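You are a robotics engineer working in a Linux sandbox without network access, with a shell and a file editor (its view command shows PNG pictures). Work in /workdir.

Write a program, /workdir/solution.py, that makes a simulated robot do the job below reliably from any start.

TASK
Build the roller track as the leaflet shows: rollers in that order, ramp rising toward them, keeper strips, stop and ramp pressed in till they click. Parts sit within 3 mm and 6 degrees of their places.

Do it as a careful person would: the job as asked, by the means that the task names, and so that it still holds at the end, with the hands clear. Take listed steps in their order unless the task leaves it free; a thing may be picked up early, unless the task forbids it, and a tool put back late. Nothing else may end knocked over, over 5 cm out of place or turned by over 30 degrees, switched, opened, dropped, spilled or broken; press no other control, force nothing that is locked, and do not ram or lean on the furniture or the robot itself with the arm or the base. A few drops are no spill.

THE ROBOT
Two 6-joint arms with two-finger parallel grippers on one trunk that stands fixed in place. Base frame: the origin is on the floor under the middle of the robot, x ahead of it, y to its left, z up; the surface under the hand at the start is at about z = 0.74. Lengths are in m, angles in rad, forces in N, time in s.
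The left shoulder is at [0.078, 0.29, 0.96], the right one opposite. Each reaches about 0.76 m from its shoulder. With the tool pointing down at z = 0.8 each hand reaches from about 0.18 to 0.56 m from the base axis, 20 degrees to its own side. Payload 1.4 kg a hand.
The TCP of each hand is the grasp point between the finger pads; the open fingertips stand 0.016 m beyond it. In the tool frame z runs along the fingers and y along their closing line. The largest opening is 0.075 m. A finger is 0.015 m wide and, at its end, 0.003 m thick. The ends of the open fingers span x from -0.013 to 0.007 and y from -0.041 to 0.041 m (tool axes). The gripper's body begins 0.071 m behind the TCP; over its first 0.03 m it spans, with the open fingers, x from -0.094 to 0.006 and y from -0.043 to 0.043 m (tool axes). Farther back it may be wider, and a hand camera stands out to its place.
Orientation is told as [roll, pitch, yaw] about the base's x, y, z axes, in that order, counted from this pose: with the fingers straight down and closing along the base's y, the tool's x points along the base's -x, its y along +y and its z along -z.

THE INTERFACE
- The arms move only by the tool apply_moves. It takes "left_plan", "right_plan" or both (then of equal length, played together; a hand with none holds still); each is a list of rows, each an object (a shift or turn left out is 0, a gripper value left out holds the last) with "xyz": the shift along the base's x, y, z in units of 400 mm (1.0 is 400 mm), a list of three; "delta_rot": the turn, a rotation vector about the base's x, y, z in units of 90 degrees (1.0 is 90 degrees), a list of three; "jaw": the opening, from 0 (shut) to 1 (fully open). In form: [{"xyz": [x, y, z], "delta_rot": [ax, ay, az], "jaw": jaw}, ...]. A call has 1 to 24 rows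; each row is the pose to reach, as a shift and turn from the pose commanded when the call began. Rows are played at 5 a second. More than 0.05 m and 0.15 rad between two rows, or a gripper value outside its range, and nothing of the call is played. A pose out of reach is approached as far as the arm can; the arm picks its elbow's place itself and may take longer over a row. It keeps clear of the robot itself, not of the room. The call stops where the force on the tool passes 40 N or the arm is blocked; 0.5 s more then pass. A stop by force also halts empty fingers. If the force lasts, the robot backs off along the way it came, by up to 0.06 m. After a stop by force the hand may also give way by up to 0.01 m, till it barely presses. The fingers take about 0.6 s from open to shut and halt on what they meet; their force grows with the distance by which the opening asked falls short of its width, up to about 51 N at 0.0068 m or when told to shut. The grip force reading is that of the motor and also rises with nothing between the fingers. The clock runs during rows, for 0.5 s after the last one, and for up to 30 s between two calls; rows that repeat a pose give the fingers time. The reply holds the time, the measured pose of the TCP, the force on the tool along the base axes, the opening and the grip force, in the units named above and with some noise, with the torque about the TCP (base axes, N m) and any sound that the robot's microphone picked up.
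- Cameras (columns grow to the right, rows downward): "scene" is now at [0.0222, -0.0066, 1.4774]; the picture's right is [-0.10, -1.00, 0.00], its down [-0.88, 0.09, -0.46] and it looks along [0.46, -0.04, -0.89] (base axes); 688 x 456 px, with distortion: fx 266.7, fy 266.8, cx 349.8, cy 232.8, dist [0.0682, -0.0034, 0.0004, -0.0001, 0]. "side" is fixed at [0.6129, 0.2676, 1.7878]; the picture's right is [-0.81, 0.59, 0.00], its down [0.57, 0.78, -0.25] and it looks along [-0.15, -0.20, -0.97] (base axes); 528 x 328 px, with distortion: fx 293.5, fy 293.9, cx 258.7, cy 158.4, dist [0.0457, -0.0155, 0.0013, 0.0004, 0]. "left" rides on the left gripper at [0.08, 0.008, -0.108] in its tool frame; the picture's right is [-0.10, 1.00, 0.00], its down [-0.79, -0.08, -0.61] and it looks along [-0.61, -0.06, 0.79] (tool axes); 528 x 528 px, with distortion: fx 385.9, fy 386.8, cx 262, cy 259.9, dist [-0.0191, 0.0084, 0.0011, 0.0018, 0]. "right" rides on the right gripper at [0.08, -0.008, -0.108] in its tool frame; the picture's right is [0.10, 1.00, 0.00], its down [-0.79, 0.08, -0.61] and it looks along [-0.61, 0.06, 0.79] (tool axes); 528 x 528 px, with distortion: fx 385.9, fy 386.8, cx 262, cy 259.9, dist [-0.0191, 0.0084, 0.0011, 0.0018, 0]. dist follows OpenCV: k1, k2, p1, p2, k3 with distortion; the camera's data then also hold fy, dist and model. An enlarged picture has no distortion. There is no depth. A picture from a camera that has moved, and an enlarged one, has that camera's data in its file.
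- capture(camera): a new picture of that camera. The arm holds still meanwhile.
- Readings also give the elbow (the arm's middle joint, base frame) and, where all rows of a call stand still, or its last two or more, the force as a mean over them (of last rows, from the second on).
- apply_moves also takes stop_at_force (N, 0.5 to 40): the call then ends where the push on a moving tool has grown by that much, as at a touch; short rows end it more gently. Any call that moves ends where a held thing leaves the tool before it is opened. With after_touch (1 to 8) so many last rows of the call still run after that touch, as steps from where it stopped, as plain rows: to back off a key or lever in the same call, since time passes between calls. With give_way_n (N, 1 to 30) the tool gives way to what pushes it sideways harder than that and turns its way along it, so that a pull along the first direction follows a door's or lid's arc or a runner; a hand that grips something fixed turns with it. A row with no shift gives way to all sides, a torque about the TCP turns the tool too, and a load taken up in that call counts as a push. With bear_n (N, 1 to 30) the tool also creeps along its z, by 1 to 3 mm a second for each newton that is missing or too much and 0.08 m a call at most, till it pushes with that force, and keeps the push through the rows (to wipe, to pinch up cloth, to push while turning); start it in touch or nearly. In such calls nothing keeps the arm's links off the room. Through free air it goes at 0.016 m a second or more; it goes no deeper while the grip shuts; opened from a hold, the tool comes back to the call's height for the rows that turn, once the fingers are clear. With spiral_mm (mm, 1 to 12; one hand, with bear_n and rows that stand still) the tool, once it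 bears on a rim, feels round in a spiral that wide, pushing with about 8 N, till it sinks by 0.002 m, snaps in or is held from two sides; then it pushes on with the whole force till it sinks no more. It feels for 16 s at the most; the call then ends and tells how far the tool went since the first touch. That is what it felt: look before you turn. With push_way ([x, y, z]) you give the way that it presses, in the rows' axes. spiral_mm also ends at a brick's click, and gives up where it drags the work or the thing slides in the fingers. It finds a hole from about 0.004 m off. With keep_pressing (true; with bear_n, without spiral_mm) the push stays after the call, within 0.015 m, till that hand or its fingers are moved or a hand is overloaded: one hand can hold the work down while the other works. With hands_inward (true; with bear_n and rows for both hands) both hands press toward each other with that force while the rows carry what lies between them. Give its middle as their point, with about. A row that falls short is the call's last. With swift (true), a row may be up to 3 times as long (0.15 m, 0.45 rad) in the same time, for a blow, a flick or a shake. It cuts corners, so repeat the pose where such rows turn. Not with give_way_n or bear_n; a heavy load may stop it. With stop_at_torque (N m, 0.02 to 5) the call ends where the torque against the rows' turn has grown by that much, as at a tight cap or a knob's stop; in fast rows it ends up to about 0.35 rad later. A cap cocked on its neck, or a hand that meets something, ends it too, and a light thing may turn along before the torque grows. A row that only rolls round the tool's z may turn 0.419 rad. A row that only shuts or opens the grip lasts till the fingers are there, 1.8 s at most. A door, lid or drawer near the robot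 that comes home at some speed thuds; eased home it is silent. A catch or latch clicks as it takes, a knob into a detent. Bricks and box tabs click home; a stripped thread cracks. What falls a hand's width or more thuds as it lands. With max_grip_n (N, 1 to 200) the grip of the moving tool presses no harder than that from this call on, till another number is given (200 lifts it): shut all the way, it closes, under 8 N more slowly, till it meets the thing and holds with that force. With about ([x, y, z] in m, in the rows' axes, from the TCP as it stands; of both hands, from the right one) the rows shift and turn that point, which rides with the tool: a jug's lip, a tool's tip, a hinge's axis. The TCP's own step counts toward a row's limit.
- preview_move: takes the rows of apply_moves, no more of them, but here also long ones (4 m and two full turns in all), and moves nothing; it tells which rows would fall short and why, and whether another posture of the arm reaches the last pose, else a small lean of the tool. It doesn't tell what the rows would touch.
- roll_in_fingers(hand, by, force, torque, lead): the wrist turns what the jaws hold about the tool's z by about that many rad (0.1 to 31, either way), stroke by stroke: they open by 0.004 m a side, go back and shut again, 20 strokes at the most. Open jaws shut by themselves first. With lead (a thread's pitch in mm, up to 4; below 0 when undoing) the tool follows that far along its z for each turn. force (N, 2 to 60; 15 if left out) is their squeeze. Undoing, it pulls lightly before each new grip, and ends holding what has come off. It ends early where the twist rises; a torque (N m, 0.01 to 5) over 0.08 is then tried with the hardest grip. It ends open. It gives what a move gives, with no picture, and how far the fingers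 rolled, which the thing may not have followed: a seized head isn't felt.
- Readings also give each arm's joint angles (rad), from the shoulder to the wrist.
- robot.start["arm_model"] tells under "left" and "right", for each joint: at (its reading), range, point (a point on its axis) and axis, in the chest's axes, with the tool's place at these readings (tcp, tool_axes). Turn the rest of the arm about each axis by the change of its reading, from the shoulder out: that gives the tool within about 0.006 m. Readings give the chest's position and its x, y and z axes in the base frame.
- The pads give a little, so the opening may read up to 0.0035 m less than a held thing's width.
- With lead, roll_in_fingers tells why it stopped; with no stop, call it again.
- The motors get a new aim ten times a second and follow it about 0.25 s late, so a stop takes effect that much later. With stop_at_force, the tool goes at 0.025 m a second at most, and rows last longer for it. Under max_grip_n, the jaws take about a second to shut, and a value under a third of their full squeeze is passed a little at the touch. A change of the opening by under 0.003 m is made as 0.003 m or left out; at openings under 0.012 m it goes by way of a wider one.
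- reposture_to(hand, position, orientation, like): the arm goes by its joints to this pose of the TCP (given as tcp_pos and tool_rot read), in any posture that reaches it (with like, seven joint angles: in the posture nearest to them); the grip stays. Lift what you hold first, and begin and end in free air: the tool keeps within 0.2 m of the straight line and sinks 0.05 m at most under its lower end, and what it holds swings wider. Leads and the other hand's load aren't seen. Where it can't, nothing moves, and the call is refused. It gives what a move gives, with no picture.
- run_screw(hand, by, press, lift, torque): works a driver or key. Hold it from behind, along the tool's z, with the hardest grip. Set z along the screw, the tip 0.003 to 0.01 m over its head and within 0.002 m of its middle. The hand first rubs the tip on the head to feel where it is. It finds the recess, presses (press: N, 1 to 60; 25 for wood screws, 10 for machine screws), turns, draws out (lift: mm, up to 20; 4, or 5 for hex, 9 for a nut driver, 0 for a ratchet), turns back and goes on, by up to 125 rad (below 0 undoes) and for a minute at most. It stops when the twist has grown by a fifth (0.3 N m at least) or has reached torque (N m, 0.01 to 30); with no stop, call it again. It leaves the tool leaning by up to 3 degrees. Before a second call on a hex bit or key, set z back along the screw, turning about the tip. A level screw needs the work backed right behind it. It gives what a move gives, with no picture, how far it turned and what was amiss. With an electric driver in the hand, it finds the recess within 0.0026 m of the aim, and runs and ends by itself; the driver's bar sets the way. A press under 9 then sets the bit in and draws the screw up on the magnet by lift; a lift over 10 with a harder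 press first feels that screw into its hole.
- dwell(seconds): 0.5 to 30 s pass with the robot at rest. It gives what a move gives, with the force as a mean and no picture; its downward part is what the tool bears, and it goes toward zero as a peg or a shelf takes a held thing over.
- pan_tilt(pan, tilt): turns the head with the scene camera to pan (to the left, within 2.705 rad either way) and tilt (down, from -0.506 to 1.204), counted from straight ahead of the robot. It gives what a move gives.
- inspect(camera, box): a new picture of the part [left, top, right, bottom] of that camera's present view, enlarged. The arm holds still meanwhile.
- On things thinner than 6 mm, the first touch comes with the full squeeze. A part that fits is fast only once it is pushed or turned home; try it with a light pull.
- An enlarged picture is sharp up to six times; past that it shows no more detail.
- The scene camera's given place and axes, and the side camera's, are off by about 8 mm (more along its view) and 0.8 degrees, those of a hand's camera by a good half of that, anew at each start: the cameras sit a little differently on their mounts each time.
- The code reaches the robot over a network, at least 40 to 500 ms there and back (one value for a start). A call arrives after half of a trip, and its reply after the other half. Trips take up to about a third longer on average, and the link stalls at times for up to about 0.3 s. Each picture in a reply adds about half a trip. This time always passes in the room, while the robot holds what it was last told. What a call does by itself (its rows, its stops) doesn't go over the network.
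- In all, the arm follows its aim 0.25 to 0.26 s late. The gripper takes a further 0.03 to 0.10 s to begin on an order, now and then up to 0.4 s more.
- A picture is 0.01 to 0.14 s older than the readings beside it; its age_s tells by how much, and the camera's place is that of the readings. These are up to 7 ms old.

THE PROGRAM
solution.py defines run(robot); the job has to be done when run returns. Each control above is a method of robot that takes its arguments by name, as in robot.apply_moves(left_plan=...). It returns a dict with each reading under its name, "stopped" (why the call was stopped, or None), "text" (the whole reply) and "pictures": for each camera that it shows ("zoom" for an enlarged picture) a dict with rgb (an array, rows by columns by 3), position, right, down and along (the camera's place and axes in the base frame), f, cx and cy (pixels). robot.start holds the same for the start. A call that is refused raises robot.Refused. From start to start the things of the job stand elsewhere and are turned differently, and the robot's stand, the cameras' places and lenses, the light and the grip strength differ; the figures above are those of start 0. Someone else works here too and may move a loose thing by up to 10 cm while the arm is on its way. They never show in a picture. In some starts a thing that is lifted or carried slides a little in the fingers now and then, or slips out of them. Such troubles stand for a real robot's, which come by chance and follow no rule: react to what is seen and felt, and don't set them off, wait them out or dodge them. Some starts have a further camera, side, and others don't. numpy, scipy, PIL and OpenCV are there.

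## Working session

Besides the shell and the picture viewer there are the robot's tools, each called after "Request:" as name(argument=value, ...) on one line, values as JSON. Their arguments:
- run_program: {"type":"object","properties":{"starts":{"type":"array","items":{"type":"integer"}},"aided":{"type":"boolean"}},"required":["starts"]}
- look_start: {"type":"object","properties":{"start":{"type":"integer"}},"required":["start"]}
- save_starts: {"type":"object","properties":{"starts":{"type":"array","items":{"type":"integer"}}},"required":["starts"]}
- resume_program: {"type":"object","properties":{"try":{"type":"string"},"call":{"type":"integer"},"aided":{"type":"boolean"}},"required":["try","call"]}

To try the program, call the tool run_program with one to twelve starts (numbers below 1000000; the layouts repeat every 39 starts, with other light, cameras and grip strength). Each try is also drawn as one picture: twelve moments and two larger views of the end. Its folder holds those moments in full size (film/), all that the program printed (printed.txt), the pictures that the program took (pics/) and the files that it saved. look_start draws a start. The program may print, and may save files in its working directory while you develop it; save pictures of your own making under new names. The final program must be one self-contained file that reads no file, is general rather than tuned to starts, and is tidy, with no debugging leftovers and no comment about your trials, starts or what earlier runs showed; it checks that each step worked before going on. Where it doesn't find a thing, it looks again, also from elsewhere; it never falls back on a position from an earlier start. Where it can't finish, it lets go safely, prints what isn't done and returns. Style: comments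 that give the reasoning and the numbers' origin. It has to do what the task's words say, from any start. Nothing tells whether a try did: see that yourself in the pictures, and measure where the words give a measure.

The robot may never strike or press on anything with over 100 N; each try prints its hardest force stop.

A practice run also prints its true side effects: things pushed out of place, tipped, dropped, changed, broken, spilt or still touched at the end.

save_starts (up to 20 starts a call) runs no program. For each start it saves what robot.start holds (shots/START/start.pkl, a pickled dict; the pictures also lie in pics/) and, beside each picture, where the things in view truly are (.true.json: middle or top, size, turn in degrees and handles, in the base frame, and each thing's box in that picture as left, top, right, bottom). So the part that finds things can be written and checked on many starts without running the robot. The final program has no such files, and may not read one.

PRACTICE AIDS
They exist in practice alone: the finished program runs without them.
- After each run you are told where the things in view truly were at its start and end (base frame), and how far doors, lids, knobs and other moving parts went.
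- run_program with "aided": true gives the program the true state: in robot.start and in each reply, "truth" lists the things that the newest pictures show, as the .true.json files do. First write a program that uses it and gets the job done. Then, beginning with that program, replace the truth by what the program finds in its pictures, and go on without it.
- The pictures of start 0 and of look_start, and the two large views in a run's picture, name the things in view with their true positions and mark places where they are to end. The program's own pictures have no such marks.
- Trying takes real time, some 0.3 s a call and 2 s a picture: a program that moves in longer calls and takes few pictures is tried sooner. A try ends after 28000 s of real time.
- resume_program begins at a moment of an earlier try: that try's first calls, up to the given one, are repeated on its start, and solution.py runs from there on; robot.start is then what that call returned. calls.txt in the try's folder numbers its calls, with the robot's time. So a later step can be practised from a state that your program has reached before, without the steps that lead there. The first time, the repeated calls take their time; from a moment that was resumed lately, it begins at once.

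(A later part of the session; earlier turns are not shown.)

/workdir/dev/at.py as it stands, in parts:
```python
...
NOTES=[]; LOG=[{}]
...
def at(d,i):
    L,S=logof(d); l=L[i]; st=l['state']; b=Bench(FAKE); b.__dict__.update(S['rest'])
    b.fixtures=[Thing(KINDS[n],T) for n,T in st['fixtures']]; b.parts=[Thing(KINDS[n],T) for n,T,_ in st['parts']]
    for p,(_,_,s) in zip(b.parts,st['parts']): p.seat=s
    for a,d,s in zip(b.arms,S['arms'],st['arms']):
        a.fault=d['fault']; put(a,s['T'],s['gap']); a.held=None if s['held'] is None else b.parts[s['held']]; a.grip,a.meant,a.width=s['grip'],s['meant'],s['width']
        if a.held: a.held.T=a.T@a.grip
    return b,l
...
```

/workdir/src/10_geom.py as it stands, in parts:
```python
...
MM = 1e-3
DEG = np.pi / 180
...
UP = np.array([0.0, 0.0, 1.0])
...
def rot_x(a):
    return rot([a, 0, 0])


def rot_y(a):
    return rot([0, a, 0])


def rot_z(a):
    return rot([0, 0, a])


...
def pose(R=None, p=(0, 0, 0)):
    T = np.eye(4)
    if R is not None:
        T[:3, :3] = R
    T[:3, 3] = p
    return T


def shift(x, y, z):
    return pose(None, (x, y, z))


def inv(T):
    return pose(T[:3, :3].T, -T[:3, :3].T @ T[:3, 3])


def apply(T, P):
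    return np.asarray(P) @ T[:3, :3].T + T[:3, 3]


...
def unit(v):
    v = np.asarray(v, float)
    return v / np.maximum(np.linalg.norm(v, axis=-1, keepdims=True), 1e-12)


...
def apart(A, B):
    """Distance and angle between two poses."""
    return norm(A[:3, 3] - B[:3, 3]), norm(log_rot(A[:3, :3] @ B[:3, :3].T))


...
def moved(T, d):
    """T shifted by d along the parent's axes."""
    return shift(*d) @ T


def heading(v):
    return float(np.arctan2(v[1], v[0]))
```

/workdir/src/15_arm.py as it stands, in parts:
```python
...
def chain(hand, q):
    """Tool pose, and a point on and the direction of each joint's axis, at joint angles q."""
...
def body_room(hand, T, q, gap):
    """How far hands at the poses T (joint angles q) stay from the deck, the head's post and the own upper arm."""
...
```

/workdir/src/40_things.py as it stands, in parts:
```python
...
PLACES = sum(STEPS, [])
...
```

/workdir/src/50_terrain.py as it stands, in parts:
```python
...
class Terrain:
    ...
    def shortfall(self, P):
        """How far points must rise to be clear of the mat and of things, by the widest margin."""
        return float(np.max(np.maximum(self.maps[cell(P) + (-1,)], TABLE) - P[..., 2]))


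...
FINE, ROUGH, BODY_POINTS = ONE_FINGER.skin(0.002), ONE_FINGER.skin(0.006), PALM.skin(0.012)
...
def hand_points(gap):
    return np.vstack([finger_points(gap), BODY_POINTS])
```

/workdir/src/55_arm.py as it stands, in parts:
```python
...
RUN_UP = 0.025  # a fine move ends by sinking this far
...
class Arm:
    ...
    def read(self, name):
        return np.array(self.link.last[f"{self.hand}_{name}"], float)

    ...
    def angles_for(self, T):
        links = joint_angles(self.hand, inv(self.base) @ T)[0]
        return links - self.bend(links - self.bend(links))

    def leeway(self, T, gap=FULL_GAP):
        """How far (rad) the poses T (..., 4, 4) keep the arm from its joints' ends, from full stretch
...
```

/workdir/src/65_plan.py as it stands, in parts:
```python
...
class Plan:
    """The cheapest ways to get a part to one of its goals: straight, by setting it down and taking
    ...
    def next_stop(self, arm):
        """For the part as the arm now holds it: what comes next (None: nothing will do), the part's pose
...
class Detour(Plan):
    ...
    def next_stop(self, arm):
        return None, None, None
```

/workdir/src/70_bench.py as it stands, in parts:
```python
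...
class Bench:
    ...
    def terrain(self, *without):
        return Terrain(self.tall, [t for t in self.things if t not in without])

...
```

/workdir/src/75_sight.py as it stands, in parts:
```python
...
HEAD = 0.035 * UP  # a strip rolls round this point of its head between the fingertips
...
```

```bash
cd /workdir; sed -n 60,96p runs/041_start35/notes.txt | cut -c1-190; sed -n 160,168p runs/041_start35/calls.txt | cut -c1-260; sed -n 762,768p runs/041_start35/calls.txt | cut -c1-260;  sed -n 520,560p runs/041_start35/notes.txt | cut -c1-190; tail -5 runs/041_start35/printed.txt
```

```text
pick blue roller left cost 6.3 [0.423 0.185 0.763] w40 tip[ 0  0 10] dir[ 0.  0. -1.] lean0
  settle left 0 [ 0.7 -0.1  0.5] 0.28
 loose blue roller [0.84] 0.84 [-0.6 -0.  -0.5] [ 0.9  0.6 -0.4] up 89.4
   #26 loose call 134
  settle left 0 [0.6 0.4 0.8] 0.50
 down [ 0.2 -0.9 -0. ] [-0.3  0.3  1.1] open 60
 gap 38.9 of 40.0 force 58
 held 0.90 gap 38.9 [-0.3  0.   0.3  0.  -0.  -0.2]
   #27 held call 140
next rest cost 5.9 [0.456 0.02  0.765]
  settle left 1 [ 0.5  1.3 -0.7] 0.22
 held 0.85 gap 38.9 [ 0.2 -0.1  0.1  0.  -0.   0.1]
   #28 held call 145
 channel 0.77 [ 1.   1.1  0.1  0.3 -0.1  0. ]
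   sink 8 [-1.2 -0.8  8.6] [-1.2  0.8  0.9]
   sink 1 [-1.2 -0.8  3.2] [-0.3  1.2  0.4]
   sink -5 [-0.6 -0.9 -0.6] [ 0.6 -0.7  4.5]
inserted 0
 channel 0.80 [ 0.4 -0.5  0.8  0.1 -0.1  0. ]
 sits blue roller [0.75] [ 0.4 -0.5  0.6 -0.   0.  -0.3]
   #29 sits call 152
pick blue roller right cost 0.8 [0.457 0.019 0.765] w40 tip[ 2  0 11] dir[-0.17  0.   -0.98] lean0
  settle right 0 [ 1.2 -0.5 -0.9] 0.35
 loose blue roller [0.56] 0.56 [-0.3 -2.3 -1.7] [-0.3  2.8 -0.1] up 87.7
   #30 loose call 160
  settle right 1 [-0.4 -0.3  0.7] 0.22
 down [-0.5  0.  -1.9] [ 2.8  0.4 -0.1] open 60
   >> 165 apply_moves stopped in row 1 (right hand): the force on the tool passed its limit at 40 N (the readings are from after the stop); the commanded pose is now the measured one
TROUBLE stopped in row 1 (right hand): the force on the tool passed its limit at 40 N (the readings are from after the stop); the commanded pose is now the measured one
 regained [-0.3  0.3  0.3 -0.1 -0.1 -0.1]
 channel again [0.79 0.79 0.65 0.67] [-1.4 -0.5  0.   0.  -0.  -0.1]
 review [('kee', 0.8), ('kee', 0.73), ('kee', 0.86), ('kee', 0.9), ('blu', 0.82), ('red', 0.71), ('red', 0.69), ('whi', 0.84), ('whi', 0.84), ('whi', 0.8), ('whi', 0.77), ('whi', 0.73), ('st
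   #31 view call 179
pick red roller right cost 0.5 [ 0.424 -0.484  0.763] w40 tip[ 0  0 10] dir[ 0.  0. -1.] lean0
  settle right 0 [ 0.3 -0.1 -0.2] 0.10
 loose red roller [0.79] 0.79 [ 0.2 -0.   0.5] [ 1.6 -1.   0.6] up 89.8
   #32 loose call 183
160 288.2 s capture
161 289.9 s apply_moves
162 292.5 s apply_moves
163 295.2 s apply_moves
164 296.5 s apply_moves
165 297.5 s apply_moves
166 298.7 s apply_moves
167 300.6 s apply_moves
168 301.7 s apply_moves
762 1440.8 s capture
763 1443.0 s apply_moves
764 1447.4 s apply_moves
765 1450.1 s apply_moves
766 1452.8 s apply_moves
767 1454.6 s apply_moves
768 1455.8 s apply_moves
 review [('blu*', 0.82), ('red*', 0.71), ('red*', 0.69), ('whi*', 0.84), ('whi*', 0.84), ('whi*', 0.8), ('whi*', 0.76), ('whi*', 0.73), ('kee*', 0.74), ('kee*', 0.87), ('kee*', 0.9), ('kee*'
   #103 view call 747
CHECKPOINT step2 call 748 t 1407.2
pick stop right cost 13.0 [ 0.632 -0.148  0.751] w50 tip[ 6  0 46] dir[ 0.87 -0.   -0.5 ] lean0
  settle right 0 [0.6 0.1 0.5] 0.26
 loose stop [0.72 0.33] 0.72 [0.1 0.2 0.2] [-0.6  0.1  0.3] up -1.8
   #104 loose call 753
  settle right 3 [-0.  -0.   0.2] 0.13
 down [-0.1  0.   0.1] [0.8 0.9 0.4] open 70
 gap 49.1 of 50.0 force 58
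 held 0.56 gap 49.1 [ 0.4 -0.  -0.7  0.3 -0.1 -0. ]
   #105 held call 762
next rest cost 12.0 [ 0.317 -0.414  0.752]
   >> 766 apply_moves stopped in row 10 (right hand): the force on the tool passed its limit at 40 N (the readings are from after the stop); the commanded pose is now the measured one
TROUBLE stopped in row 10 (right hand): the force on the tool passed its limit at 40 N (the readings are from after the stop); the commanded pose is now the measured one
 channel again [0.76 0.76 0.56 0.54] [ 1.7 -1.   0.   0.  -0.   0. ]
 review [('blu*', 0.82), ('red*', 0.71), ('red*', 0.69), ('whi*', 0.84), ('whi*', 0.84), ('whi*', 0.8), ('whi*', 0.76), ('whi*', 0.73), ('kee*', 0.74), ('kee*', 0.87), ('kee*', 0.9), ('kee*'
   #106 view call 778
next rest cost 12.2 [ 0.321 -0.165  0.752]
  settle right 2 [ 0.4  0.  -0.9] 0.19
 held 0.63 gap 49.1 [-0.9 -0.   1.  -0.3  0.2  0. ]
   #107 held call 785
   sink 0 [ 1.3 -0.5  0.5] [-0.7 -2.1  5.9]
pick stop right cost 7.0 [ 0.322 -0.201  0.752] w43 tip[ 7  0 12] dir[ 1. -0. -0.] lean0
  settle right 0 [-0.4 -0.2  4.2] 0.29
 loose stop [0.84 0.35] 0.84 [ 1.2 -0.8 -2.5] [-4.8  0.8 -1.2] up -2.9
   #108 loose call 792
  settle right 0 [0.2 0.5 0.9] 0.27
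 down [-0.2 -0.7 -0.9] [-0.7 -0.6  1.2] open 63
 gap 42.3 of 43.2 force 58
 held 0.72 gap 42.3 [-0.1  0.   0.2 -0.   0.3 -0. ]
   #109 held call 798
next air cost 6.2 [ 0.33  -0.022  0.835]
to left w21 tip[ 0  0 49] dir[ 0.  0. -1.] lean0
  settle right 0 [-0.9 -0.1  3.5] 0.66
 held 0.73 gap 42.3 [-0.2  0.   0.4  0.  -0.6  0. ]
   #110 held call 803
  settle left 0 [-0.4 -1.   3.1] 0.62
 held 0.77 gap 42.3 [ 0.   0.  -0.2 -0.  -0.   0. ]
   #111 held call 808
 offered 0.65 [ 1.4  0.8  0.8 -1.1  0.7 -0.1]
The roller track is built.
troubles 5 real 1580 cpu 209
```

```bash
cd /workdir; cat src/15_arm.py; sed -n 1,135p src/25_parts.py
```

```text
# ---------------------------------------------------------------- the arm's geometry

# Ranges, and the joints' places at zero angles (from robot.start["arm_model"]; the same for both
# arms but mirrored).
Q_LOW = np.array([-2.583, -1.535, 0.035, -1.535, 0.035, -2.059])
Q_HIGH = np.array([3.019, 2.059, 3.054, 1.535, 3.106, 2.059])
UPPER_ARM, FOREARM, WRIST_LINK = 0.264, float(np.hypot(0.06, 0.245)), 0.074
WRIST_TO_TCP = np.array([0.044, 0.0, 0.1663])  # tool axes
LEAST_BEND = 0.12  # the elbow is never straightened further; that costs 1 mm of reach
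WORKING_BEND = 0.38  # with the elbow straighter than this the readings stray by up to a centimetre


def chain(hand, q):
    """Tool pose, and a point on and the direction of each joint's axis, at joint angles q."""
    s = SIDE[hand]
    points = np.array([[0.06, 0.3 * s, 0.96], [0.08, 0.3 * s, 0.96], [0.08, 0.3 * s, 1.224],
                       [0.02, 0.3 * s, 1.469], [0.02, 0.3 * s, 1.543], [0.02, 0.3 * s, 1.543]])
    axes = np.array([[0, 0, -s], [0, 1, 0], [0, 1, 0], [0, 1, 0], [-s, 0, 0], [0, 1, 0]], float)
    T = np.eye(4)
    for i in range(6):
        R = rot(axes[i] * q[i])
        T = T @ pose(R, points[i] - R @ points[i])
        points[i], axes[i] = apply(T, points[i]), T[:3, :3] @ axes[i]
    return T @ pose([[1, 0, 0], [0, 0, -s], [0, s, 0]], [0.064, 0.1337 * s, 1.543]), points, axes


def joint_angles(hand, T):
    """Joint angles for the tool poses T (..., 4, 4), elbow up, and how far the arm could still stretch."""
    s = SIDE[hand]
    R = T[..., :3, :3]
    W = T[..., :3, 3] - R @ WRIST_TO_TCP - [0.06, 0.3 * s, 0.96]
    swing = np.arctan2(W[..., 1], W[..., 0])
    c, n = np.cos(swing)[..., None], np.sin(swing)[..., None]
    outward, sideways, upward = c * R[..., 0, :] + n * R[..., 1, :], c * R[..., 1, :] - n * R[..., 0, :], R[..., 2, :]
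    q5 = np.arccos(np.clip(-s * sideways[..., 2], -1, 1))
    pitch = np.arctan2(outward[..., 2], upward[..., 2]) % (2 * np.pi)
    out = np.hypot(W[..., 0], W[..., 1]) - 0.02 - WRIST_LINK * np.sin(pitch)
    high = W[..., 2] - WRIST_LINK * np.cos(pitch)
    span = np.hypot(out, high)
    bend = np.arccos(np.clip((span ** 2 - UPPER_ARM ** 2 - FOREARM ** 2) / (2 * UPPER_ARM * FOREARM), -1, np.cos(LEAST_BEND)))
    q2 = np.arctan2(out, high) - np.arctan2(FOREARM * np.sin(bend), UPPER_ARM + FOREARM * np.cos(bend))
    q3 = bend + np.arctan2(0.06, 0.245)
    across = np.cos(pitch)[..., None] * outward - np.sin(pitch)[..., None] * upward
    q6 = s * np.arctan2(across[..., 1], across[..., 0])
    return np.stack([-s * swing, q2, q3, pitch - q2 - q3, q5, q6], -1), UPPER_ARM + FOREARM - MM - span


def tool_poses(hand, q):
    """The tool poses for many sets of joint angles q (..., 6)."""
    s, flat = SIDE[hand], q.reshape(-1, 6)
    leans = np.cumsum(flat[:, 1:4], axis=1) - [0, np.arctan2(0.06, 0.245), 0]
    out, high = 0.02 + np.sin(leans) @ (UPPER_ARM, FOREARM, WRIST_LINK), np.cos(leans) @ (UPPER_ARM, FOREARM, WRIST_LINK)
    T = np.tile(np.eye(4), (len(flat), 1, 1))
    T[:, :3, :3] = (Rotation.from_euler("ZYX", np.c_[-s * flat[:, 0], leans[:, 2], -s * flat[:, 4]]).as_matrix()
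                    @ Rotation.from_rotvec(np.outer(flat[:, 5], [0, 1, 0])).as_matrix() @ [[1, 0, 0], [0, 0, -s], [0, s, 0]])
    T[:, :3, 3] = np.c_[0.06 + out * np.cos(flat[:, 0]), s * (0.3 - out * np.sin(flat[:, 0])), 0.96 + high] + T[:, :3, :3] @ WRIST_TO_TCP
    return T.reshape(q.shape[:-1] + (4, 4))


CAMERA = np.array([90, 0, -120]) * MM  # the middle of its housing, in tool axes
# The shut hand as balls (tool axes: x, y, z, radius; and the side on which each moves as the fingers open):
# fingertips, the fingers' roots, the body's corners, camera and wrist.
HAND_BALLS = np.array([(x, side * y, z, radius, side * opens) for side in (1, -1) for x, y, z, radius, opens in (
    (0, 0, 10, 7, 1), (0, 12, -55, 12, 1), (-45, 12, -50, 12, 1), (-85, 12, -55, 13, 1), (0, 32, -78, 13, 0), (-85, 32, -78, 13, 0))]
    + [(*CAMERA / MM, 28, 0), (-44, 0, -166, 40, 0)]) * [MM, MM, MM, MM, 0.5]
DECK = np.array([0.163, 0.47, 0.865])  # the robot refuses to move a hand in here: x, y and z of the corner


def body_room(hand, T, q, gap):
    """How far hands at the poses T (joint angles q) stay from the deck, the head's post and the own upper arm."""
    balls = HAND_BALLS[:, :3] + np.multiply.outer(gap, np.outer(HAND_BALLS[:, 4], [0, 1, 0]))
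    P = balls @ np.swapaxes(T[..., :3, :3], -1, -2) + T[..., None, :3, 3]
    swing, lean = -SIDE[hand] * q[..., :1], q[..., 1:2]
    outward = np.stack([np.cos(swing), np.sin(swing), 0 * swing], -1)
    along = outward * np.sin(lean)[..., None] + UP * np.cos(lean)[..., None]
    off = P - [0.06, 0.3 * SIDE[hand], 0.96] - 0.02 * outward
    off -= along * np.clip((off * along).sum(-1, keepdims=True), -0.03, UPPER_ARM)
    room = np.min([np.linalg.norm(off, axis=-1) - 0.045, np.hypot(P[..., 0], P[..., 1]) - 0.06,
                   np.max([P[..., 0] - DECK[0], np.abs(P[..., 1]) - DECK[1], P[..., 2] - DECK[2]], axis=0)], axis=0)
    return (room - HAND_BALLS[:, 3]).min(-1)


def gravity_torques(hand, q):
    """The joints' loads (N m) under guessed link masses; only their trend with posture matters."""
    T, P, A = chain(hand, q)
    masses = np.array([0, 1.2, 1.0, 0.4, 0.35, 0.8])
    centres = np.vstack([P[0], (P[1:4] + P[2:5]) / 2, P[4], apply(T, [-0.03, 0, -0.09])])
    return np.array([np.cross(masses[i:] @ (centres[i:] - P[i]), -9.81 * UP) @ A[i] for i in range(6)])

# The parts' sizes, in mm, are measured from enlarged pictures of them.
# Channel frame: origin on the mat under its middle, the arrow points along -x.
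NOTCHES = (np.arange(8) - 3.5) * 52


def make_channel():
    s = Shape()
    s.solid(box(-240, 240, -34, 34, 0, 3))
    top = [(-240, 32)]
    for x in NOTCHES:
        top += [(x - 6, 32), (x - 3.4, 29), (x - 3.4, 22), (x + 3.4, 22), (x + 3.4, 29), (x + 6, 32)]
    top.append((240, 32))
    ends = [[(-240, 0), (-240, 32)]]
    for x in NOTCHES:
        ends += [[(x - 3.4, 0), (x - 3.4, 29), (x - 6, 32)], [(x + 3.4, 0), (x + 3.4, 29), (x + 6, 32)]]
    ends.append([(240, 0), (240, 32)])
    for k in (1, -1):
        s.solid(np.array([[x, k * y, z] for x in (-240, 240)
                          for y, z in ((31, 0), (31, 11), (32.4, 14), (34, 14), (34, 0))], float))
        s.solid(box(-240, 240, 22 * k, 25 * k, 0, 22))
        for a, b in zip(ends[::2], ends[1::2]):
            s.solid(prism(a + b, 22 * k, 25 * k))
        for y in (22 * k, 25 * k):
            # Short edges are all that fixes the place along the channel, so they weigh more.
            for (x0, z0), (x1, z1) in zip(top, top[1:]):
                s.line((x0, y, z0), (x1, y, z1), 1.0 if abs(x1 - x0) > 10 else 2.0)
            s.line((-240, y, 3), (240, y, 3), 0.6)
        for x, z in top:
            s.line((x, 22 * k, z), (x, 25 * k, z), 2.0)
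        s.line((-240, 34 * k, 14), (240, 34 * k, 14))
        s.line((-240, 32.4 * k, 14), (240, 32.4 * k, 14), 0.4)
        s.line((-240, 34 * k, 0), (240, 34 * k, 0), 0.3)
        for x in (-206, 0, 206):  # roofed blocks in the groove; a strip goes between two of them
            s.solid(prism([(x - 2, 0), (x - 2, 17), (x, 21), (x + 2, 17), (x + 2, 0)], 25 * k, 31 * k))
        for x in (-240, 240):
            s.path([(x, k * y, z) for y, z in ((34, 0), (34, 14), (32.4, 14))])
            s.path([(x, k * y, z) for y, z in ((31, 3), (25, 3), (25, 32))], 2.0)
            s.line((x, 22 * k, 32), (x, 22 * k, 24), 2.0)
    for x0 in (-240, -213, 204, 237):
        s.solid(box(x0, x0 + 3, -22, 22, 0, 24))
        for x in (x0, x0 + 3):
            s.line((x, -22, 24), (x, 22, 24), 1.5)
            s.line((x, -22, 3), (x, 22, 3), 1.0 if abs(x) < 240 else 0.0)
    s.path([(-200, -15, 3.2), (-200, 15, 3.2), (-80.3, 15, 3.2), (-80.3, -15, 3.2), (-200, -15, 3.2)])
    return s.done()


def make_roller():
    """Origin in its middle, axle along y."""
    s = Shape()
    s.body(drum(18.08, -20, 20, 24), 1.0, 0.3)
    s.solid(drum(7, -21.5, 21.5, 8))
    s.body(drum(3, -24, 24, 8), 0.0, 0.3)
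    return s.done()


def make_strip():
    """Origin under the middle of the web, length along x, head up."""
    s = Shape()
    s.body(box(-101, 101, -2.6, 2.6, 0, 30), 0.9, 0.4)
    s.body(box(-101, 101, -6.6, 6.6, 30, 38), 0.9, 0.4)
    s.edges = [np.r_[e[:13], e[13:] * (1 if abs(e[3] - e[0]) > 0.1 else 3)] for e in s.edges]
    return s.done()


def make_stop():
    """Origin under the middle of the foot; a rubber pad on each face."""
    s = Shape()
    s.body(box(-11.5, 11.5, -21.6, 21.6, 0, 29.2), 0.5, 0.4)
    # The head's lower edges don't show against the foot.
    s.body(box(-9.5, 9.5, -25, 25, 29.2, 70), 3.6, 0.2, lambda a, b: max(a[2], b[2]) > 30)
    s.solid(box(-10.4, 10.4, -17, 17, 45.6, 64))
    for x in (-10.4, 10.4):
        s.path([(x, y, z) for y, z in ((-17, 45.6), (17, 45.6), (17, 64), (-17, 64), (-17, 45.6))], 0.7)
    s.edges = [np.r_[e[:13], e[13:] * (1.5 if abs(e[3] - e[0]) > 0.005 else 1)] for e in s.edges]
    return s.done()


def make_ramp():
    """Origin under its middle, the high side facing -x."""
    s = Shape()
    s.body(prism([(-14.6, 0), (14.6, 0), (14.6, 29.7), (-14.6, 41)], -21.6, 21.6), 0.7, 0.35)
    return s.done()


RACK_SEATS = [(x, 0, 23) for x in (-99, -33, 33, 99)]
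HOLDER_SLOTS = (-25, 25)


def make_rack(full):
    """The rollers lie across it."""
    s = Shape()
    s.body(box(-130, 130, -36.1, 36.1, 0, 4), 0.8, 0.2)
    for k in (1, -1):
        s.body(box(-115, 115, 22 * k, 27 * k, 4, 26), 0.0, 0.3)
    for seat in RACK_SEATS * full:
        s.body(drum(18.08, -20, 20, 24) + seat, 1.0, 0.2)
    return s.done()


def make_holder():
    s = Shape()
    s.body(box(-42.2, 42.2, -85.3, 85.3, 0, 4), 0.8, 0.2)
    for x in HOLDER_SLOTS:
        for j, k in ((1, 1), (1, -1), (-1, 1), (-1, -1)):
            s.body(box(x + 3.4 * j, x + 8.8 * j, 54 * k, 66 * k, 4, 15.5), 0.7, 0.4)
    return s.done()


CHANNEL, ROLLER, STRIP, STOP, RAMP = make_channel(), make_roller(), make_strip(), make_stop(), make_ramp()
RACK, FULL_RACK, HOLDER = make_rack(False), make_rack(True), make_holder()

# A finger's sections in the tool frame: z, x from, x to, y from, y to (y from the pad's plane).
FINGER = [(15.8, -7, 5.7, 0, 2.7), (-12.5, -30.6, 7, 0.8, 6.6), (-34, -56, 8.1, 1.8, 14.4),
          (-48, -95, 8.7, 2.4, 23), (-71, -95, 9.3, 2.8, 23)]
TIP = FINGER[0][0] * MM
FULL_GAP = 0.075


def make_gripper(gap):
    """Fingers, body, motor and camera. Its edges are the fingers' outline as their own camera sees it."""
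    s = Shape()
    g = gap / 2 / MM
    for k in (1, -1):
        cuts = [[[x, k * (g + y), z] for x in (x0, x1) for y in (y0, y1)] for z, x0, x1, y0, y1 in FINGER]
        for a, b in zip(cuts, cuts[1:]):
            s.solid(np.array(a + b))
        s.path([(x, k * (g + y), z) for x, y, z in ((-7, 0, 15.8), (5.7, 0, 15.8), (5.7, 2.7, 15.8))], 2.0)
        s.path([(x, k * (g + y), z) for x, y, z in ((5.7, 2.7, 15.8), (7, 6.6, -12.5), (9.1, 22.1, -55.3))])
        s.path([(x, k * (g + y), z) for x, y, z in ((-7, 0, 15.8), (-30.6, 0.8, -12.5), (-39, 1.3, -22.6))])
    s.solid(box(-95, 9, -43, 43, -88, -61))
    s.solid(drum(32, -200, -88, 8)[:, [0, 2, 1]] - [44, 0, 0])
    s.solid(box(9, 108, -22, 22, -140, -98))  # the camera on its rod
    return s.done()
```

```bash
cd /workdir; cat > /tmp/t.py <<'E'
exec(open('/workdir/dev/at.py').read())
b,l=at('/workdir/runs/041_start35',105)
arm=b.arms[1]; part=arm.held
seat=[s for k,s in PLACES if k is part.kind][0]
plan=Plan(b,part,seat)
what,T,i=plan.next_stop(arm); print(NOTES[-1])
tool=T@inv(arm.grip); print(np.round(tool,3)); q=arm.angles_for(tool); print('q',q, arm.leeway(tool))
Tt,P,A=chain('right',q); print(np.round(P,3))
for f in b.fixtures: print(f.kind.name,np.round(f.T[:3,3],3),heading(f.T[:3,0])/DEG)
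H=apply(tool,hand_points(arm.gap)); print('lowest',H[:,2].min(), np.round(H[H[:,2].argmin()],3)); print('body low', apply(tool,BODY_POINTS)[:,2].min())
print('shortfall',b.terrain().shortfall(H))
for z in (0,0.025,0.05): 
    TT=moved(tool,z*UP); print(z, arm.angles_for(TT), arm.leeway(TT), body_room('right',TT,arm.angles_for(TT),arm.gap))
E
python3 /tmp/t.py
```

```text
next rest cost 12.0 [ 0.317 -0.414  0.752]
[[ 0.     1.     0.     0.317]
 [ 0.851 -0.    -0.526 -0.359]
 [-0.526  0.    -0.851  0.758]
 [ 0.     0.     0.     1.   ]]
q [-0.0188  0.3329  2.4838  0.261   2.1517  1.5003] 0.5587074513171066
[[ 0.06  -0.3    0.96 ]
 [ 0.08  -0.3    0.96 ]
 [ 0.166 -0.302  1.21 ]
 [ 0.301 -0.305  0.996]
 [ 0.306 -0.305  0.923]
 [ 0.306 -0.305  0.923]]
channel [ 0.442 -0.107  0.74 ] -97.4373971035299
rack [ 0.457 -0.485  0.74 ] -0.09813977621169206
rack [0.455 0.186 0.74 ] 0.0876974566649185
holder [ 0.567 -0.284  0.74 ] 0.023469430361423207
holder [ 0.567 -0.015  0.74 ] -0.02735026737082673
lowest 0.741761185758701 [ 0.342 -0.363  0.742]
body low 0.7847806903218681
shortfall -0.0017611762219578164
0 [-0.0188  0.3329  2.4838  0.261   2.1517  1.5003] 0.5587074513171066 0.10445000000000003
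0.025 [-0.0195  0.2356  2.458   0.3826  2.1517  1.4994] 0.5595984108751404 0.10445000000000003
0.05 [-0.0203  0.1498  2.4211  0.5039  2.1517  1.4985] 0.5604872783837891 0.10445000000000003
```

```bash
cd /workdir; sed -n 440,500p runs/041_start35/notes.txt | cut -c1-150 | grep -v review; sed -n 505,522p runs/041_start7/notes.txt | cut -c1-150;  cat > /tmp/t.py <<'E'
exec(open('/workdir/dev/at.py').read())
def tops(d,idx):
    b,l=at(d,idx); arm=[a for a in b.arms if a.held][0]; part=arm.held
    seats=[s for k,s in PLACES if k is part.kind]
    seat=min([s@tw for s in seats for tw in part.kind.twins],key=lambda s:np.dot(apart(b.channel.T@s,part.T),(1,.1)))
    channel=b.channel.T; along,out=np.sign(seat[:2,3]); roll=0
    held = pose(rot_x(-out * roll * DEG), HEAD) @ shift(*-HEAD) @ pose(seat[:3, :3]) @ inv(arm.grip)
    def at_(back, beside, high, slant=5, skew=0):
        R = rot_z(along * out * skew * DEG) @ rot_y(-along * slant * DEG) @ rot_x(-out * 0.4 * slant * DEG)
        off = np.array([along * back, out * (beside + 100 * skew * DEG), high]) * MM
        return channel @ pose(R, seat[:3, 3] + off) @ held
    top, leaning, low = [at_(10, beside, high, 5, 1) for beside, high in ((8.5, 51), (-2.5, 20), (-2.5, 11))]
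    back=unit((top-leaning)[:3,3])
    for n,T in (('now',arm.T),('before',moved(top,RUN_UP*back)),('top',top),('low',low),('seat',at_(0,0,0,0))):
        print(arm.hand,n,np.round(T[:3,3],3),np.round(T[:3,2],2),np.round(arm.angles_for(T),3),'%.3f'%arm.leeway(T,.013))
tops('/workdir/runs/041_start35',int(sys.argv[1])); tops('/workdir/runs/041_start7',int(sys.argv[2]))
E
a=$(sed -n 454p runs/041_start35/notes.txt | grep -oP '#\K\d+'); b=$(sed -n 517p runs/041_start7/notes.txt | grep -oP '#\K\d+'); python3 /tmp/t.py $a $b
```

```text
   #90 held call 615
  settle left 0 [-1.1  0.3  3.8] 0.42
 held 0.77 gap 36.4 [ 0.3 -0.1 -0.3 -0.1  0.   0.1]
   #91 held call 621
 offered 0.82 [-3.3  0.3  0.8  0.5  0.2 -0.8]
   #92 offered call 622
  settle left 1 [-1.1  0.4 -0.1] 0.42
 in [0.9 0.9 0.2]
 gap 11.9 of 13.2 force 58
 held 0.63 gap 11.9 [-0.2  0.1  1.3  0.1 -1.4  0.2]
   #93 held call 633
next goal cost 0.6 [ 0.482 -0.011  0.748]
  settle left 0 [ 0.1 -0.2  1.4] 0.63
 held 0.84 gap 11.9 [ 0.1  0.1 -0.  -0.1  0.2  0. ]
   #94 held call 638
 channel 0.77 [ 0.6 -0.7 -0.   0.2 -0.1 -0.2]
   eased off
  settle left 2 [-21.7  13.5  -1.6] 5.92
TROUBLE the hand doesn't get to its place
   >> 643 apply_moves left hand out of reach, approached as far as the arm can: row 2 (row 2: joint 4 at its end (1 is at the shoulder); short by 0.03
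TROUBLE a pose is out of reach
 channel again [0.75 0.75 0.52 0.52] [-1.  -0.3  0.   0.   0.   0.1]
   #95 view call 654
next goal cost 6.6 [ 0.481 -0.011  0.748]
   >> 655 apply_moves left hand out of reach, approached as far as the arm can: row 1 (row 1: joint 4 at its end (1 is at the shoulder); short by 0.00
TROUBLE a pose is out of reach
 channel again [0.75 0.75 0.52 0.52] [-1.  -0.3  0.  -0.  -0.   0.1]
   #96 view call 665
put away keeper strip [0.36 0.24 0.81] 0.1
 regained [-0.4 -0.3  0.1 -0.1  0.   0. ]
 channel again [0.74 0.74 0.53 0.51] [-1.  -0.3  0.  -0.  -0.   0.1]
   #97 view call 682
pick keeper strip left cost 1.7 [0.413 0.237 0.759] w13 tip[ 0  0 30] dir[-0.34  0.   -0.94] lean0
  settle left 0 [1.4 1.1 1. ] 0.32
 loose keeper strip [0.91 0.21 0.9 ] 0.91 [-0.  -0.2 -0.1] [-1.2  1.6 -0.5] up 89.7
   #98 loose call 686
  settle left 1 [ 0.5 -0.5 -0.6] 0.05
 down [ 0.1  0.5 -0.3] [-1.4  0.3  1.3] open 33
 gap 12.1 of 13.2 force 58
 held 0.80 gap 12.1 [-0.4  0.1 -0.7  0.2  0.3  0.2]
   #99 held call 693
next goal cost 1.1 [ 0.481 -0.011  0.748]
  settle left 1 [-1.   0.8 -2.1] 0.38
 held 0.87 gap 12.1 [-0.1  0.1  0.  -0.1  0.1 -0.1]
   #100 held call 698
 channel 0.76 [ 0.8 -0.1  0.6  0.3 -0.2  0.1]
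  settle left 1 [-1.1  1.7 -2.6] 0.42
   wall [-1.4  2.1  2.7] [-0.6 -0.2 -1.1]
   low [-1.6  2.7  7.2] [ 1.1 -0.2  0.6]
  settle left 1 [ 1.7 -0.2  4.3] 0.24
 held 0.79 gap 12.1 [-0.1 -0.1  0.4 -0.  -0.3 -0. ]
   #101 held call 706
 channel 0.77 [-1.  -0.2  0.5  0.4 -0.  -0.1]
  settle left 2 [ 7.7 -6.1  7.4] 0.74
   wall [-2.5  7.6 -5.2] [ 4.8 -2.4 -0.9]
   low [-1.6  5.  -0.4] [ 5.5 -3.6  1.6]
   slide 5 [ 1.4  4.4 -0.2] [-3.8  3.9 -0.9]
   slide 1 [ 2.2  4.9 -0.3] [ 1.1 -0.4 -0.5]
 held 0.73 gap 7.0 [-0.  -0.1 -0.  -0.5 -0.1  0. ]
   #103 held call 714
 offered 0.71 [-1.1  1.1  0.6  0.8 -0.2  1.1]
   #104 offered call 715
  settle right 2 [0.2 0.6 1.1] 0.14
 in [-0.4  0.6 -0.4]
 gap 12.0 of 13.2 force 58
 held 0.60 gap 11.9 [ 0.1 -0.3  0.4  0.3 -1.4 -0. ]
   #105 held call 727
next goal cost 2.1 [ 0.518 -0.026  0.748]
  settle right 1 [2.6 1.4 2.9] 0.43
 held 0.78 gap 11.9 [-0.4  0.1  1.2 -0.1  0.3  0.1]
   #106 held call 733
 channel 0.73 [-0.7  0.   1.   0.3 -0.  -0.1]
  settle right 2 [19.6 11.3  3.8] 0.31
TROUBLE the hand doesn't get to its place
   low travel 0.5 1.23
 channel again [0.76 0.76 0.56 0.53] [ 1.1 -0.7  0.  -0.   0.  -0.1]
left now [0.489 0.046 0.833] [-0.02 -0.14 -0.99] [ 0.559  1.01   0.889  1.159  1.378 -1.083] 0.268
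left before [0.511 0.048 0.869] [-0.04 -0.06 -1.  ] [ 0.551  1.222  0.36   1.542  1.438 -1.1  ] -0.090
left top [0.503 0.049 0.845] [-0.04 -0.06 -1.  ] [ 0.558  1.261  0.36   1.502  1.438 -1.093] -0.034
left low [0.492 0.051 0.805] [-0.04 -0.06 -1.  ] [ 0.568  1.124  0.788  1.21   1.438 -1.083] 0.168
left seat [0.489 0.045 0.79 ] [-0.02 -0.15 -0.99] [ 0.558  1.042  1.002  1.008  1.373 -1.075] 0.382
right now [ 0.515 -0.082  0.83 ] [-0.01  0.15 -0.99] [ 0.467  1.163  0.606  1.303  1.413 -1.029] -0.003
right before [ 0.539 -0.087  0.868] [-0.04  0.06 -1.  ] [ 0.459  1.231  0.37   1.54   1.475 -1.058] -0.173
right top [ 0.53  -0.087  0.844] [-0.04  0.06 -1.  ] [ 0.466  1.269  0.37   1.501  1.475 -1.051] -0.119
right low [ 0.519 -0.087  0.804] [-0.04  0.06 -1.  ] [ 0.476  1.339  0.37   1.43   1.475 -1.041] -0.047
right seat [ 0.518 -0.081  0.788] [-0.    0.15 -0.99] [ 0.467  1.182  0.735  1.149  1.413 -1.032] 0.105
```

```bash
cd /workdir; grep -n -B8 -A1 TROUBLE runs/041_start36/notes.txt | grep -v 'review' | cut -c1-150; echo; grep -n -B8 -A1 TROUBLE runs/041_start12/notes.txt | grep -v 'review' | cut -c1-150;  grep -n -B8 -A1 TROUBLE runs/041_start23/notes.txt | grep -v 'review' | cut -c1-150
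```

```text
501-  settle right 0 [0.9 2.1 4.3] 0.67
502- held 0.92 gap 7.1 [-3.2 -2.2  3.5 -6.2  0.5 -1.6]
503-   #103 held call 720
504-  settle left 0 [-0.5 -0.4  3. ] 0.71
505- held 0.96 gap 7.1 [ 0.4 -0.2  0.  -0.3 -0.3  0.1]
506-   #104 held call 725
507- offered -0.65 [-0.5 -2.2  0.   1.2  0.  -1.5]
508-   #105 offered call 726
509:TROUBLE the keeper strip doesn't show to the other hand
510- channel again [0.79 0.79 0.55 0.56] [ 0.2 -0.7  0.  -0.   0.   0.1]
--
518-  settle left 0 [-1.4 -0.2 -0. ] 0.62
519- held 0.90 gap 7.1 [-1.4 -0.4  0.7 -1.3  0.4 -0.4]
520-   #108 held call 753
521- offered 0.42 [ 2.4 -1.5 -0.  -5.7  1.3  3.4]
522-   #109 offered call 754
523-  settle left 1 [ 0.9  0.5 -0.4] 0.27
524- in [0.2 0.4 0.1]
525- gap 0.0 of 8.0 force 44
526:TROUBLE the fingers missed the keeper strip
527- channel again [0.79 0.79 0.55 0.56] [ 0.2 -0.7  0.  -0.   0.   0.1]
--
556- held 0.65 gap 11.9 [-0.3 -0.3  1.5  0.3 -0.2  0.1]
557-   #117 held call 821
558-next goal cost 2.3 [ 0.517 -0.043  0.748]
559-  settle left 1 [1.1 0.7 0. ] 0.27
560- held 0.73 gap 11.9 [ 0.2  0.3 -0.9 -0.1  0.1 -0.4]
561-   #118 held call 827
562- channel 0.62 [-0.3 -0.2  0.9 -0.1  0.   0.2]
563-  settle left 2 [15.4 -8.6  3.9] 0.27
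564:TROUBLE the hand doesn't get to its place
565- channel again [0.79 0.79 0.55 0.56] [ 0.4 -1.   0.  -0.  -0.  -0.1]
567-   #119 view call 842
568-next goal cost 5.2 [ 0.517 -0.043  0.748]
569-  settle left 1 [ 1.  -0.7  1.8] 0.15
570- held 0.71 gap 11.9 [ 0.1 -0.1  0.  -0.2 -0.3  0. ]
571-   #120 held call 848
572- channel 0.64 [ 0.5 -0.1  1.   0.1  0.1 -0.1]
573-  settle left 2 [18.5 -9.1  5.1] 0.30
574:TROUBLE the hand doesn't get to its place
575- channel again [0.79 0.79 0.55 0.56] [-0.1 -0.6  0.   0.  -0.  -0. ]

260-   sink 1 [-0.8  0.3  2.8] [-0.5  0.4  0.8]
261-   sink -5 [-0.5  0.6 -0.5] [-0.4 -0.6  4. ]
262-inserted 0
263- channel 0.80 [-0.4  1.   1.1 -0.1 -0.1 -0.1]
264- sits white roller [0.64] [ 1.7  0.7  1.5 -6.2  0.   1.3]
265-   #63 sits call 375
266- loose white roller [0.66] 0.66 [-0.1 -2.1  5.9] [-3.1  2.2  0.8] up 87.9
267-   #64 loose call 375
268:TROUBLE the white roller is not in its seat
269- channel again [0.81 0.81 0.67 0.69] [-0.4 -0.6  0.   0.   0.   0.1]
--
395-  settle right 0 [ 0.7 -0.4  0.3] 0.16
396-   touch [3.1 0.5 6.8] [ 2.4 -0.3  7.6]
397-   press 11 [-2.3 -0.9  4. ] [-1.1 -0.3 13.1]
398-   press 18 [-4.9 -1.5  0.6] [ 2.3 -0.2 22.1]
399-   press 25 [-7.8 -2.4 -5.8] [ 4.6  1.  29.8]
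400-   >> 553 apply_moves stopped in row 3 (right hand): the arm was blocked (hand on something outside); the commanded pose is now the measured one
401-   press 29 [-1.1  0.2  6.9] [-1.1 -0.7  3.5]
402-pressed False 6.8 [([0.525, -0.072, 0.767], -93.0, 3)]
403:TROUBLE the keeper strip doesn't click
404- regained [-0.2  0.1  0.1  0.   0.   0. ]
--
564-   #103 loose call 782
565-  settle right 0 [-0.5  0.6 -0.8] 0.19
566- down [-0.2 -0.7 -1.1] [-3.3 -1.5  1.6] open 63
567- gap 42.2 of 43.2 force 59
568- held 0.93 gap 42.2 [-0.1 -0.3  1.2  0.   5.9 -0.1]
569-   #104 held call 788
570-next rest cost 1011.4 [ 0.359 -0.219  0.752]
571-put away stop [ 0.36  -0.6    0.799] 0.1
572:TROUBLE no way on for the stop
573- channel again [0.79 0.79 0.56 0.58] [ 0.2 -0.7  0.  -0.   0.   0.1]
420- loose keeper strip [0.91 0.43 0.92 0.93] 0.93 [0.4 0.4 0.1] [-0.7  2.9 -1.9] up 7.5
421-   #90 loose call 608
422-  settle right 0 [ 0.6 -0.4 -0.2] 0.29
423- down [0.  0.5 0.4] [-2.4 -1.1  5.6] open 16
424- gap 7.2 of 8.0 force 60
425- held 0.68 gap 7.2 [-6.  -1.5 -0.1 12.1 -1.1 -4.2]
426-   #91 held call 614
427-put away keeper strip [ 0.36 -0.6   0.78] 0.2
428:TROUBLE no way on for the keeper strip
429- channel again [0.78 0.78 0.57 0.56] [ 0.6 -0.   0.  -0.   0.  -0.1]
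```

```bash
cd /workdir; sed -n 512,536p runs/041_start34/notes.txt | grep -v review | cut -c1-150; echo ...; sed -n 573,600p runs/041_start34/notes.txt | grep -v review | cut -c1-150; echo;  sed -n 368,392p runs/041_start12/notes.txt | grep -v review | cut -c1-150; sed -n 404,425p runs/041_start12/notes.txt | grep -v review | cut -c1-150
```

```text
   #112 held call 777
next goal cost 0.6 [0.561 0.047 0.748]
  settle left 1 [ 0.4 -0.2  0.3] 0.39
 held 0.71 gap 12.0 [ 1.6 -0.3  2.  -2.3 -3.8 -0.1]
   #113 held call 783
 channel 0.73 [ 0.1 -0.6 -0.1 -0.1 -0.  -0.1]
  settle left 1 [-0.2 -1.   0.2] 0.25
 held 0.55 gap 12.0 [ 0.1  1.1 -2.8  4.6  3.2  1. ]
   #114 held call 786
 channel 0.72 [-0.   0.1 -0.4 -0.   0.1 -0.1]
  settle left 0 [-0.7  0.3  0.6] 0.08
 held 0.73 gap 12.0 [ 0.2  0.1 -2.6 -0.   3.1  0. ]
   #115 held call 788
 channel 0.70 [-0.1 -0.1 -0.4 -0.2  0.   0.1]
  settle left 2 [-3.6  0.5  3.2] 0.51
   wall [-0.8  2.   4. ] [ 5.7 -1.2 -0.4]
   low [-1.2  0.5  1.2] [-6.   1.8 -1. ]
   slide 5 [-0.4  0.5  4.5] [ 0.3  0.6 -1.9]
   slide 1 [-1.9  3.4 13.8] [ 0.8 -0.3 -0.8]
   slide -3 [-1.7  2.6 13.2] [-3.9  0.9 -0.8]
   slide -7 [-2.4  2.2 14.8] [-4.2  1.9 -1. ]
   slide -11 [-2.1  2.6 13.4] [-3.9  1.7 -0.1]
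   slide -15 [-1.8  2.5 14.5] [-3.1  2.1 -0.6]
   level [-3.   4.1 12.1] [ 2.5 -1.6 -0.2]
inserted 0
...
 regained [-0.1 -0.4  0.2  0.  -0.   0.1]
 channel again [0.77 0.77 0.58 0.55] [ 0.9 -0.5  0.   0.   0.   0. ]
   #117 view call 863
 drag depth 0 58 3.1
drag keeper strip left [0.561 0.111 0.795] [ 0.34  0.02 -0.94] [0.018 0.018 0.   ]
  settle left 0 [ 0.5 -0.1 -0.3] 0.09
 loose keeper strip [0.81 0.65 0.7 ] 0.81 [-1.1 -0.2 -3. ] [-6.9 -4.   0.3] up 88.8
   #118 loose call 868
   pulled [ 19.  20. -13.] [-3.2  0.7  0.6]
 channel again [0.78 0.78 0.58 0.56] [ 0.9 -0.5  0.  -0.   0.   0. ]
   #119 view call 882
 drag depth 0 61 3.1
drag keeper strip left [0.561 0.113 0.795] [ 0.34  0.02 -0.94] [0.018 0.018 0.   ]
  settle left 1 [-0.7  0.9 -2.2] 0.34
 loose keeper strip [0.84 0.62 0.7 ] 0.84 [-1.1 -0.5 -2.8] [-6.2 -3.9  0.3] up 88.6
   #120 loose call 888
   pulled [ 19.  21. -13.] [-2.6  1.5  0.5]
 channel again [0.78 0.78 0.58 0.55] [ 0.9 -0.5  0.  -0.   0.   0. ]
   #121 view call 902
 drag depth 0 53 9.5
drag keeper strip left [0.579 0.104 0.768] [ 0.34  0.03 -0.94] [0.018 0.018 0.   ]
  settle left 1 [ 0.4  0.6 -1.2] 0.31
 loose keeper strip [0.6  0.5  0.64 0.67 0.67] 0.67 [ -1.5 -17.3  -1.6] [-10.2 -13.5   0.5] up 7.1
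   #122 loose call 908
   pulled [ 8.  9. -8.] [-5.4  0.4  1.7]

SEATED keeper strip t 1075 [([0.524, -0.071, 0.767], -93.0, 3)] [([0.503, 0.041, 0.756], 87.0, 0)]
press keeper strip right 0.1 [ 0.14  0.   -0.99]
  settle right 0 [ 0.3 -0.3  1.6] 0.33
 channel 0.58 [ 2.6  1.3  0.2 -0.5  0.1  0.1]
  settle right 1 [-0.1  0.1  0.5] 0.33
   touch [2.5 1.  3.4] [1.2 1.  6.6]
   press 11 [-3.4  1.5 -0.1] [ 0.7  1.4 15.4]
   press 18 [-6.3  0.9 -4.3] [ 2.9  0.9 22.9]
   press 23 [ -8.6   0.3 -10.2] [ 0.6 -0.2 26.3]
   >> 522 apply_moves stopped in row 3 (right hand): the arm was blocked (hand on something outside); the commanded pose is now the measured one
   press 27 [1.4 0.8 3.2] [-1.8 -1.8  3.7]
pressed False 3.4 [([0.525, -0.071, 0.767], -93.0, 3)]
press keeper strip left 0.4 [ 0.23 -0.15 -0.96]
 regained [-0.3  0.1  0.2 -0.   0.  -0.1]
  settle left 0 [-0.9  1.8  2.4] 0.51
 channel 0.61 [-0.7  0.7 -0.1  0.1  0.  -0. ]
  settle left 0 [-0.  -0.2  0.8] 0.38
   touch [ 4.2 -2.3  1.7] [1.  0.6 2.1]
   press 11 [ 1.7 -0.9 -2.6] [ 2.3  1.9 15.7]
   press 18 [-3.9  0.5 -7. ] [-0.8  3.1 22.1]
   >> 537 apply_moves stopped in row 3 (left hand): the arm was blocked (hand on something outside); the commanded pose is now the measured one
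   press 25 [ 1.6 -2.   1. ] [-4.8  2.4  2.9]
pressed False 1.7 [([0.524, -0.072, 0.767], -93.0, 3)]
press keeper strip right 0.1 [ 0.13  0.05 -0.99]
 regained [-0.3 -0.3  0.1  0.1 -0.1 -0. ]
 regained [-0.2  0.1  0.1  0.   0.   0. ]
 channel again [0.83 0.83 0.67 0.66] [ 0.1  0.5  0.  -0.   0.   0.1]
   #80 view call 568
pick keeper strip right cost 2.6 [ 0.521 -0.076  0.767] w13 tip[-52   0  32] dir[ 0.17 -0.   -0.98] lean0
  settle right 0 [ 0.1 -0.3 -0.3] 0.17
 loose keeper strip [0.85 0.01 0.85] 0.85 [-0.6  1.2 -0.6] [-0.8  1.1 -0.3] up 86.9
   #81 loose call 573
  settle right 0 [-0.6  0.4  0.1] 0.21
 down [ 0.1  0.2 -0.5] [ 0.9 -0.4  1.6] open 33
 gap 12.2 of 13.2 force 59
 held 0.69 gap 12.2 [-0.2 -0.2 -0.2  0.7 -0.5  0. ]
   #82 held call 579
next goal cost 0.6 [ 0.521 -0.068  0.748]
  settle right 1 [-0.4 -0.3 -0.6] 0.24
 held 0.65 gap 12.2 [ 0.2  0.  -0.5 -0.   0.2 -0.2]
   #83 held call 582
 channel 0.73 [ 1.2  0.8  0.2 -0.  -0.1  0.1]
  settle right 2 [-10.3  -4.1   3. ] 3.01
   wall [ 0.4  0.4 -2.1] [ 6.   1.3 -0.2]
   low [ 0.6 -1.1 -1.2] [-1.9 -1.7  0.5]
   slide 5 [ 2.8 -0.6  4.2] [-3.8 -2.7 -1.2]
```

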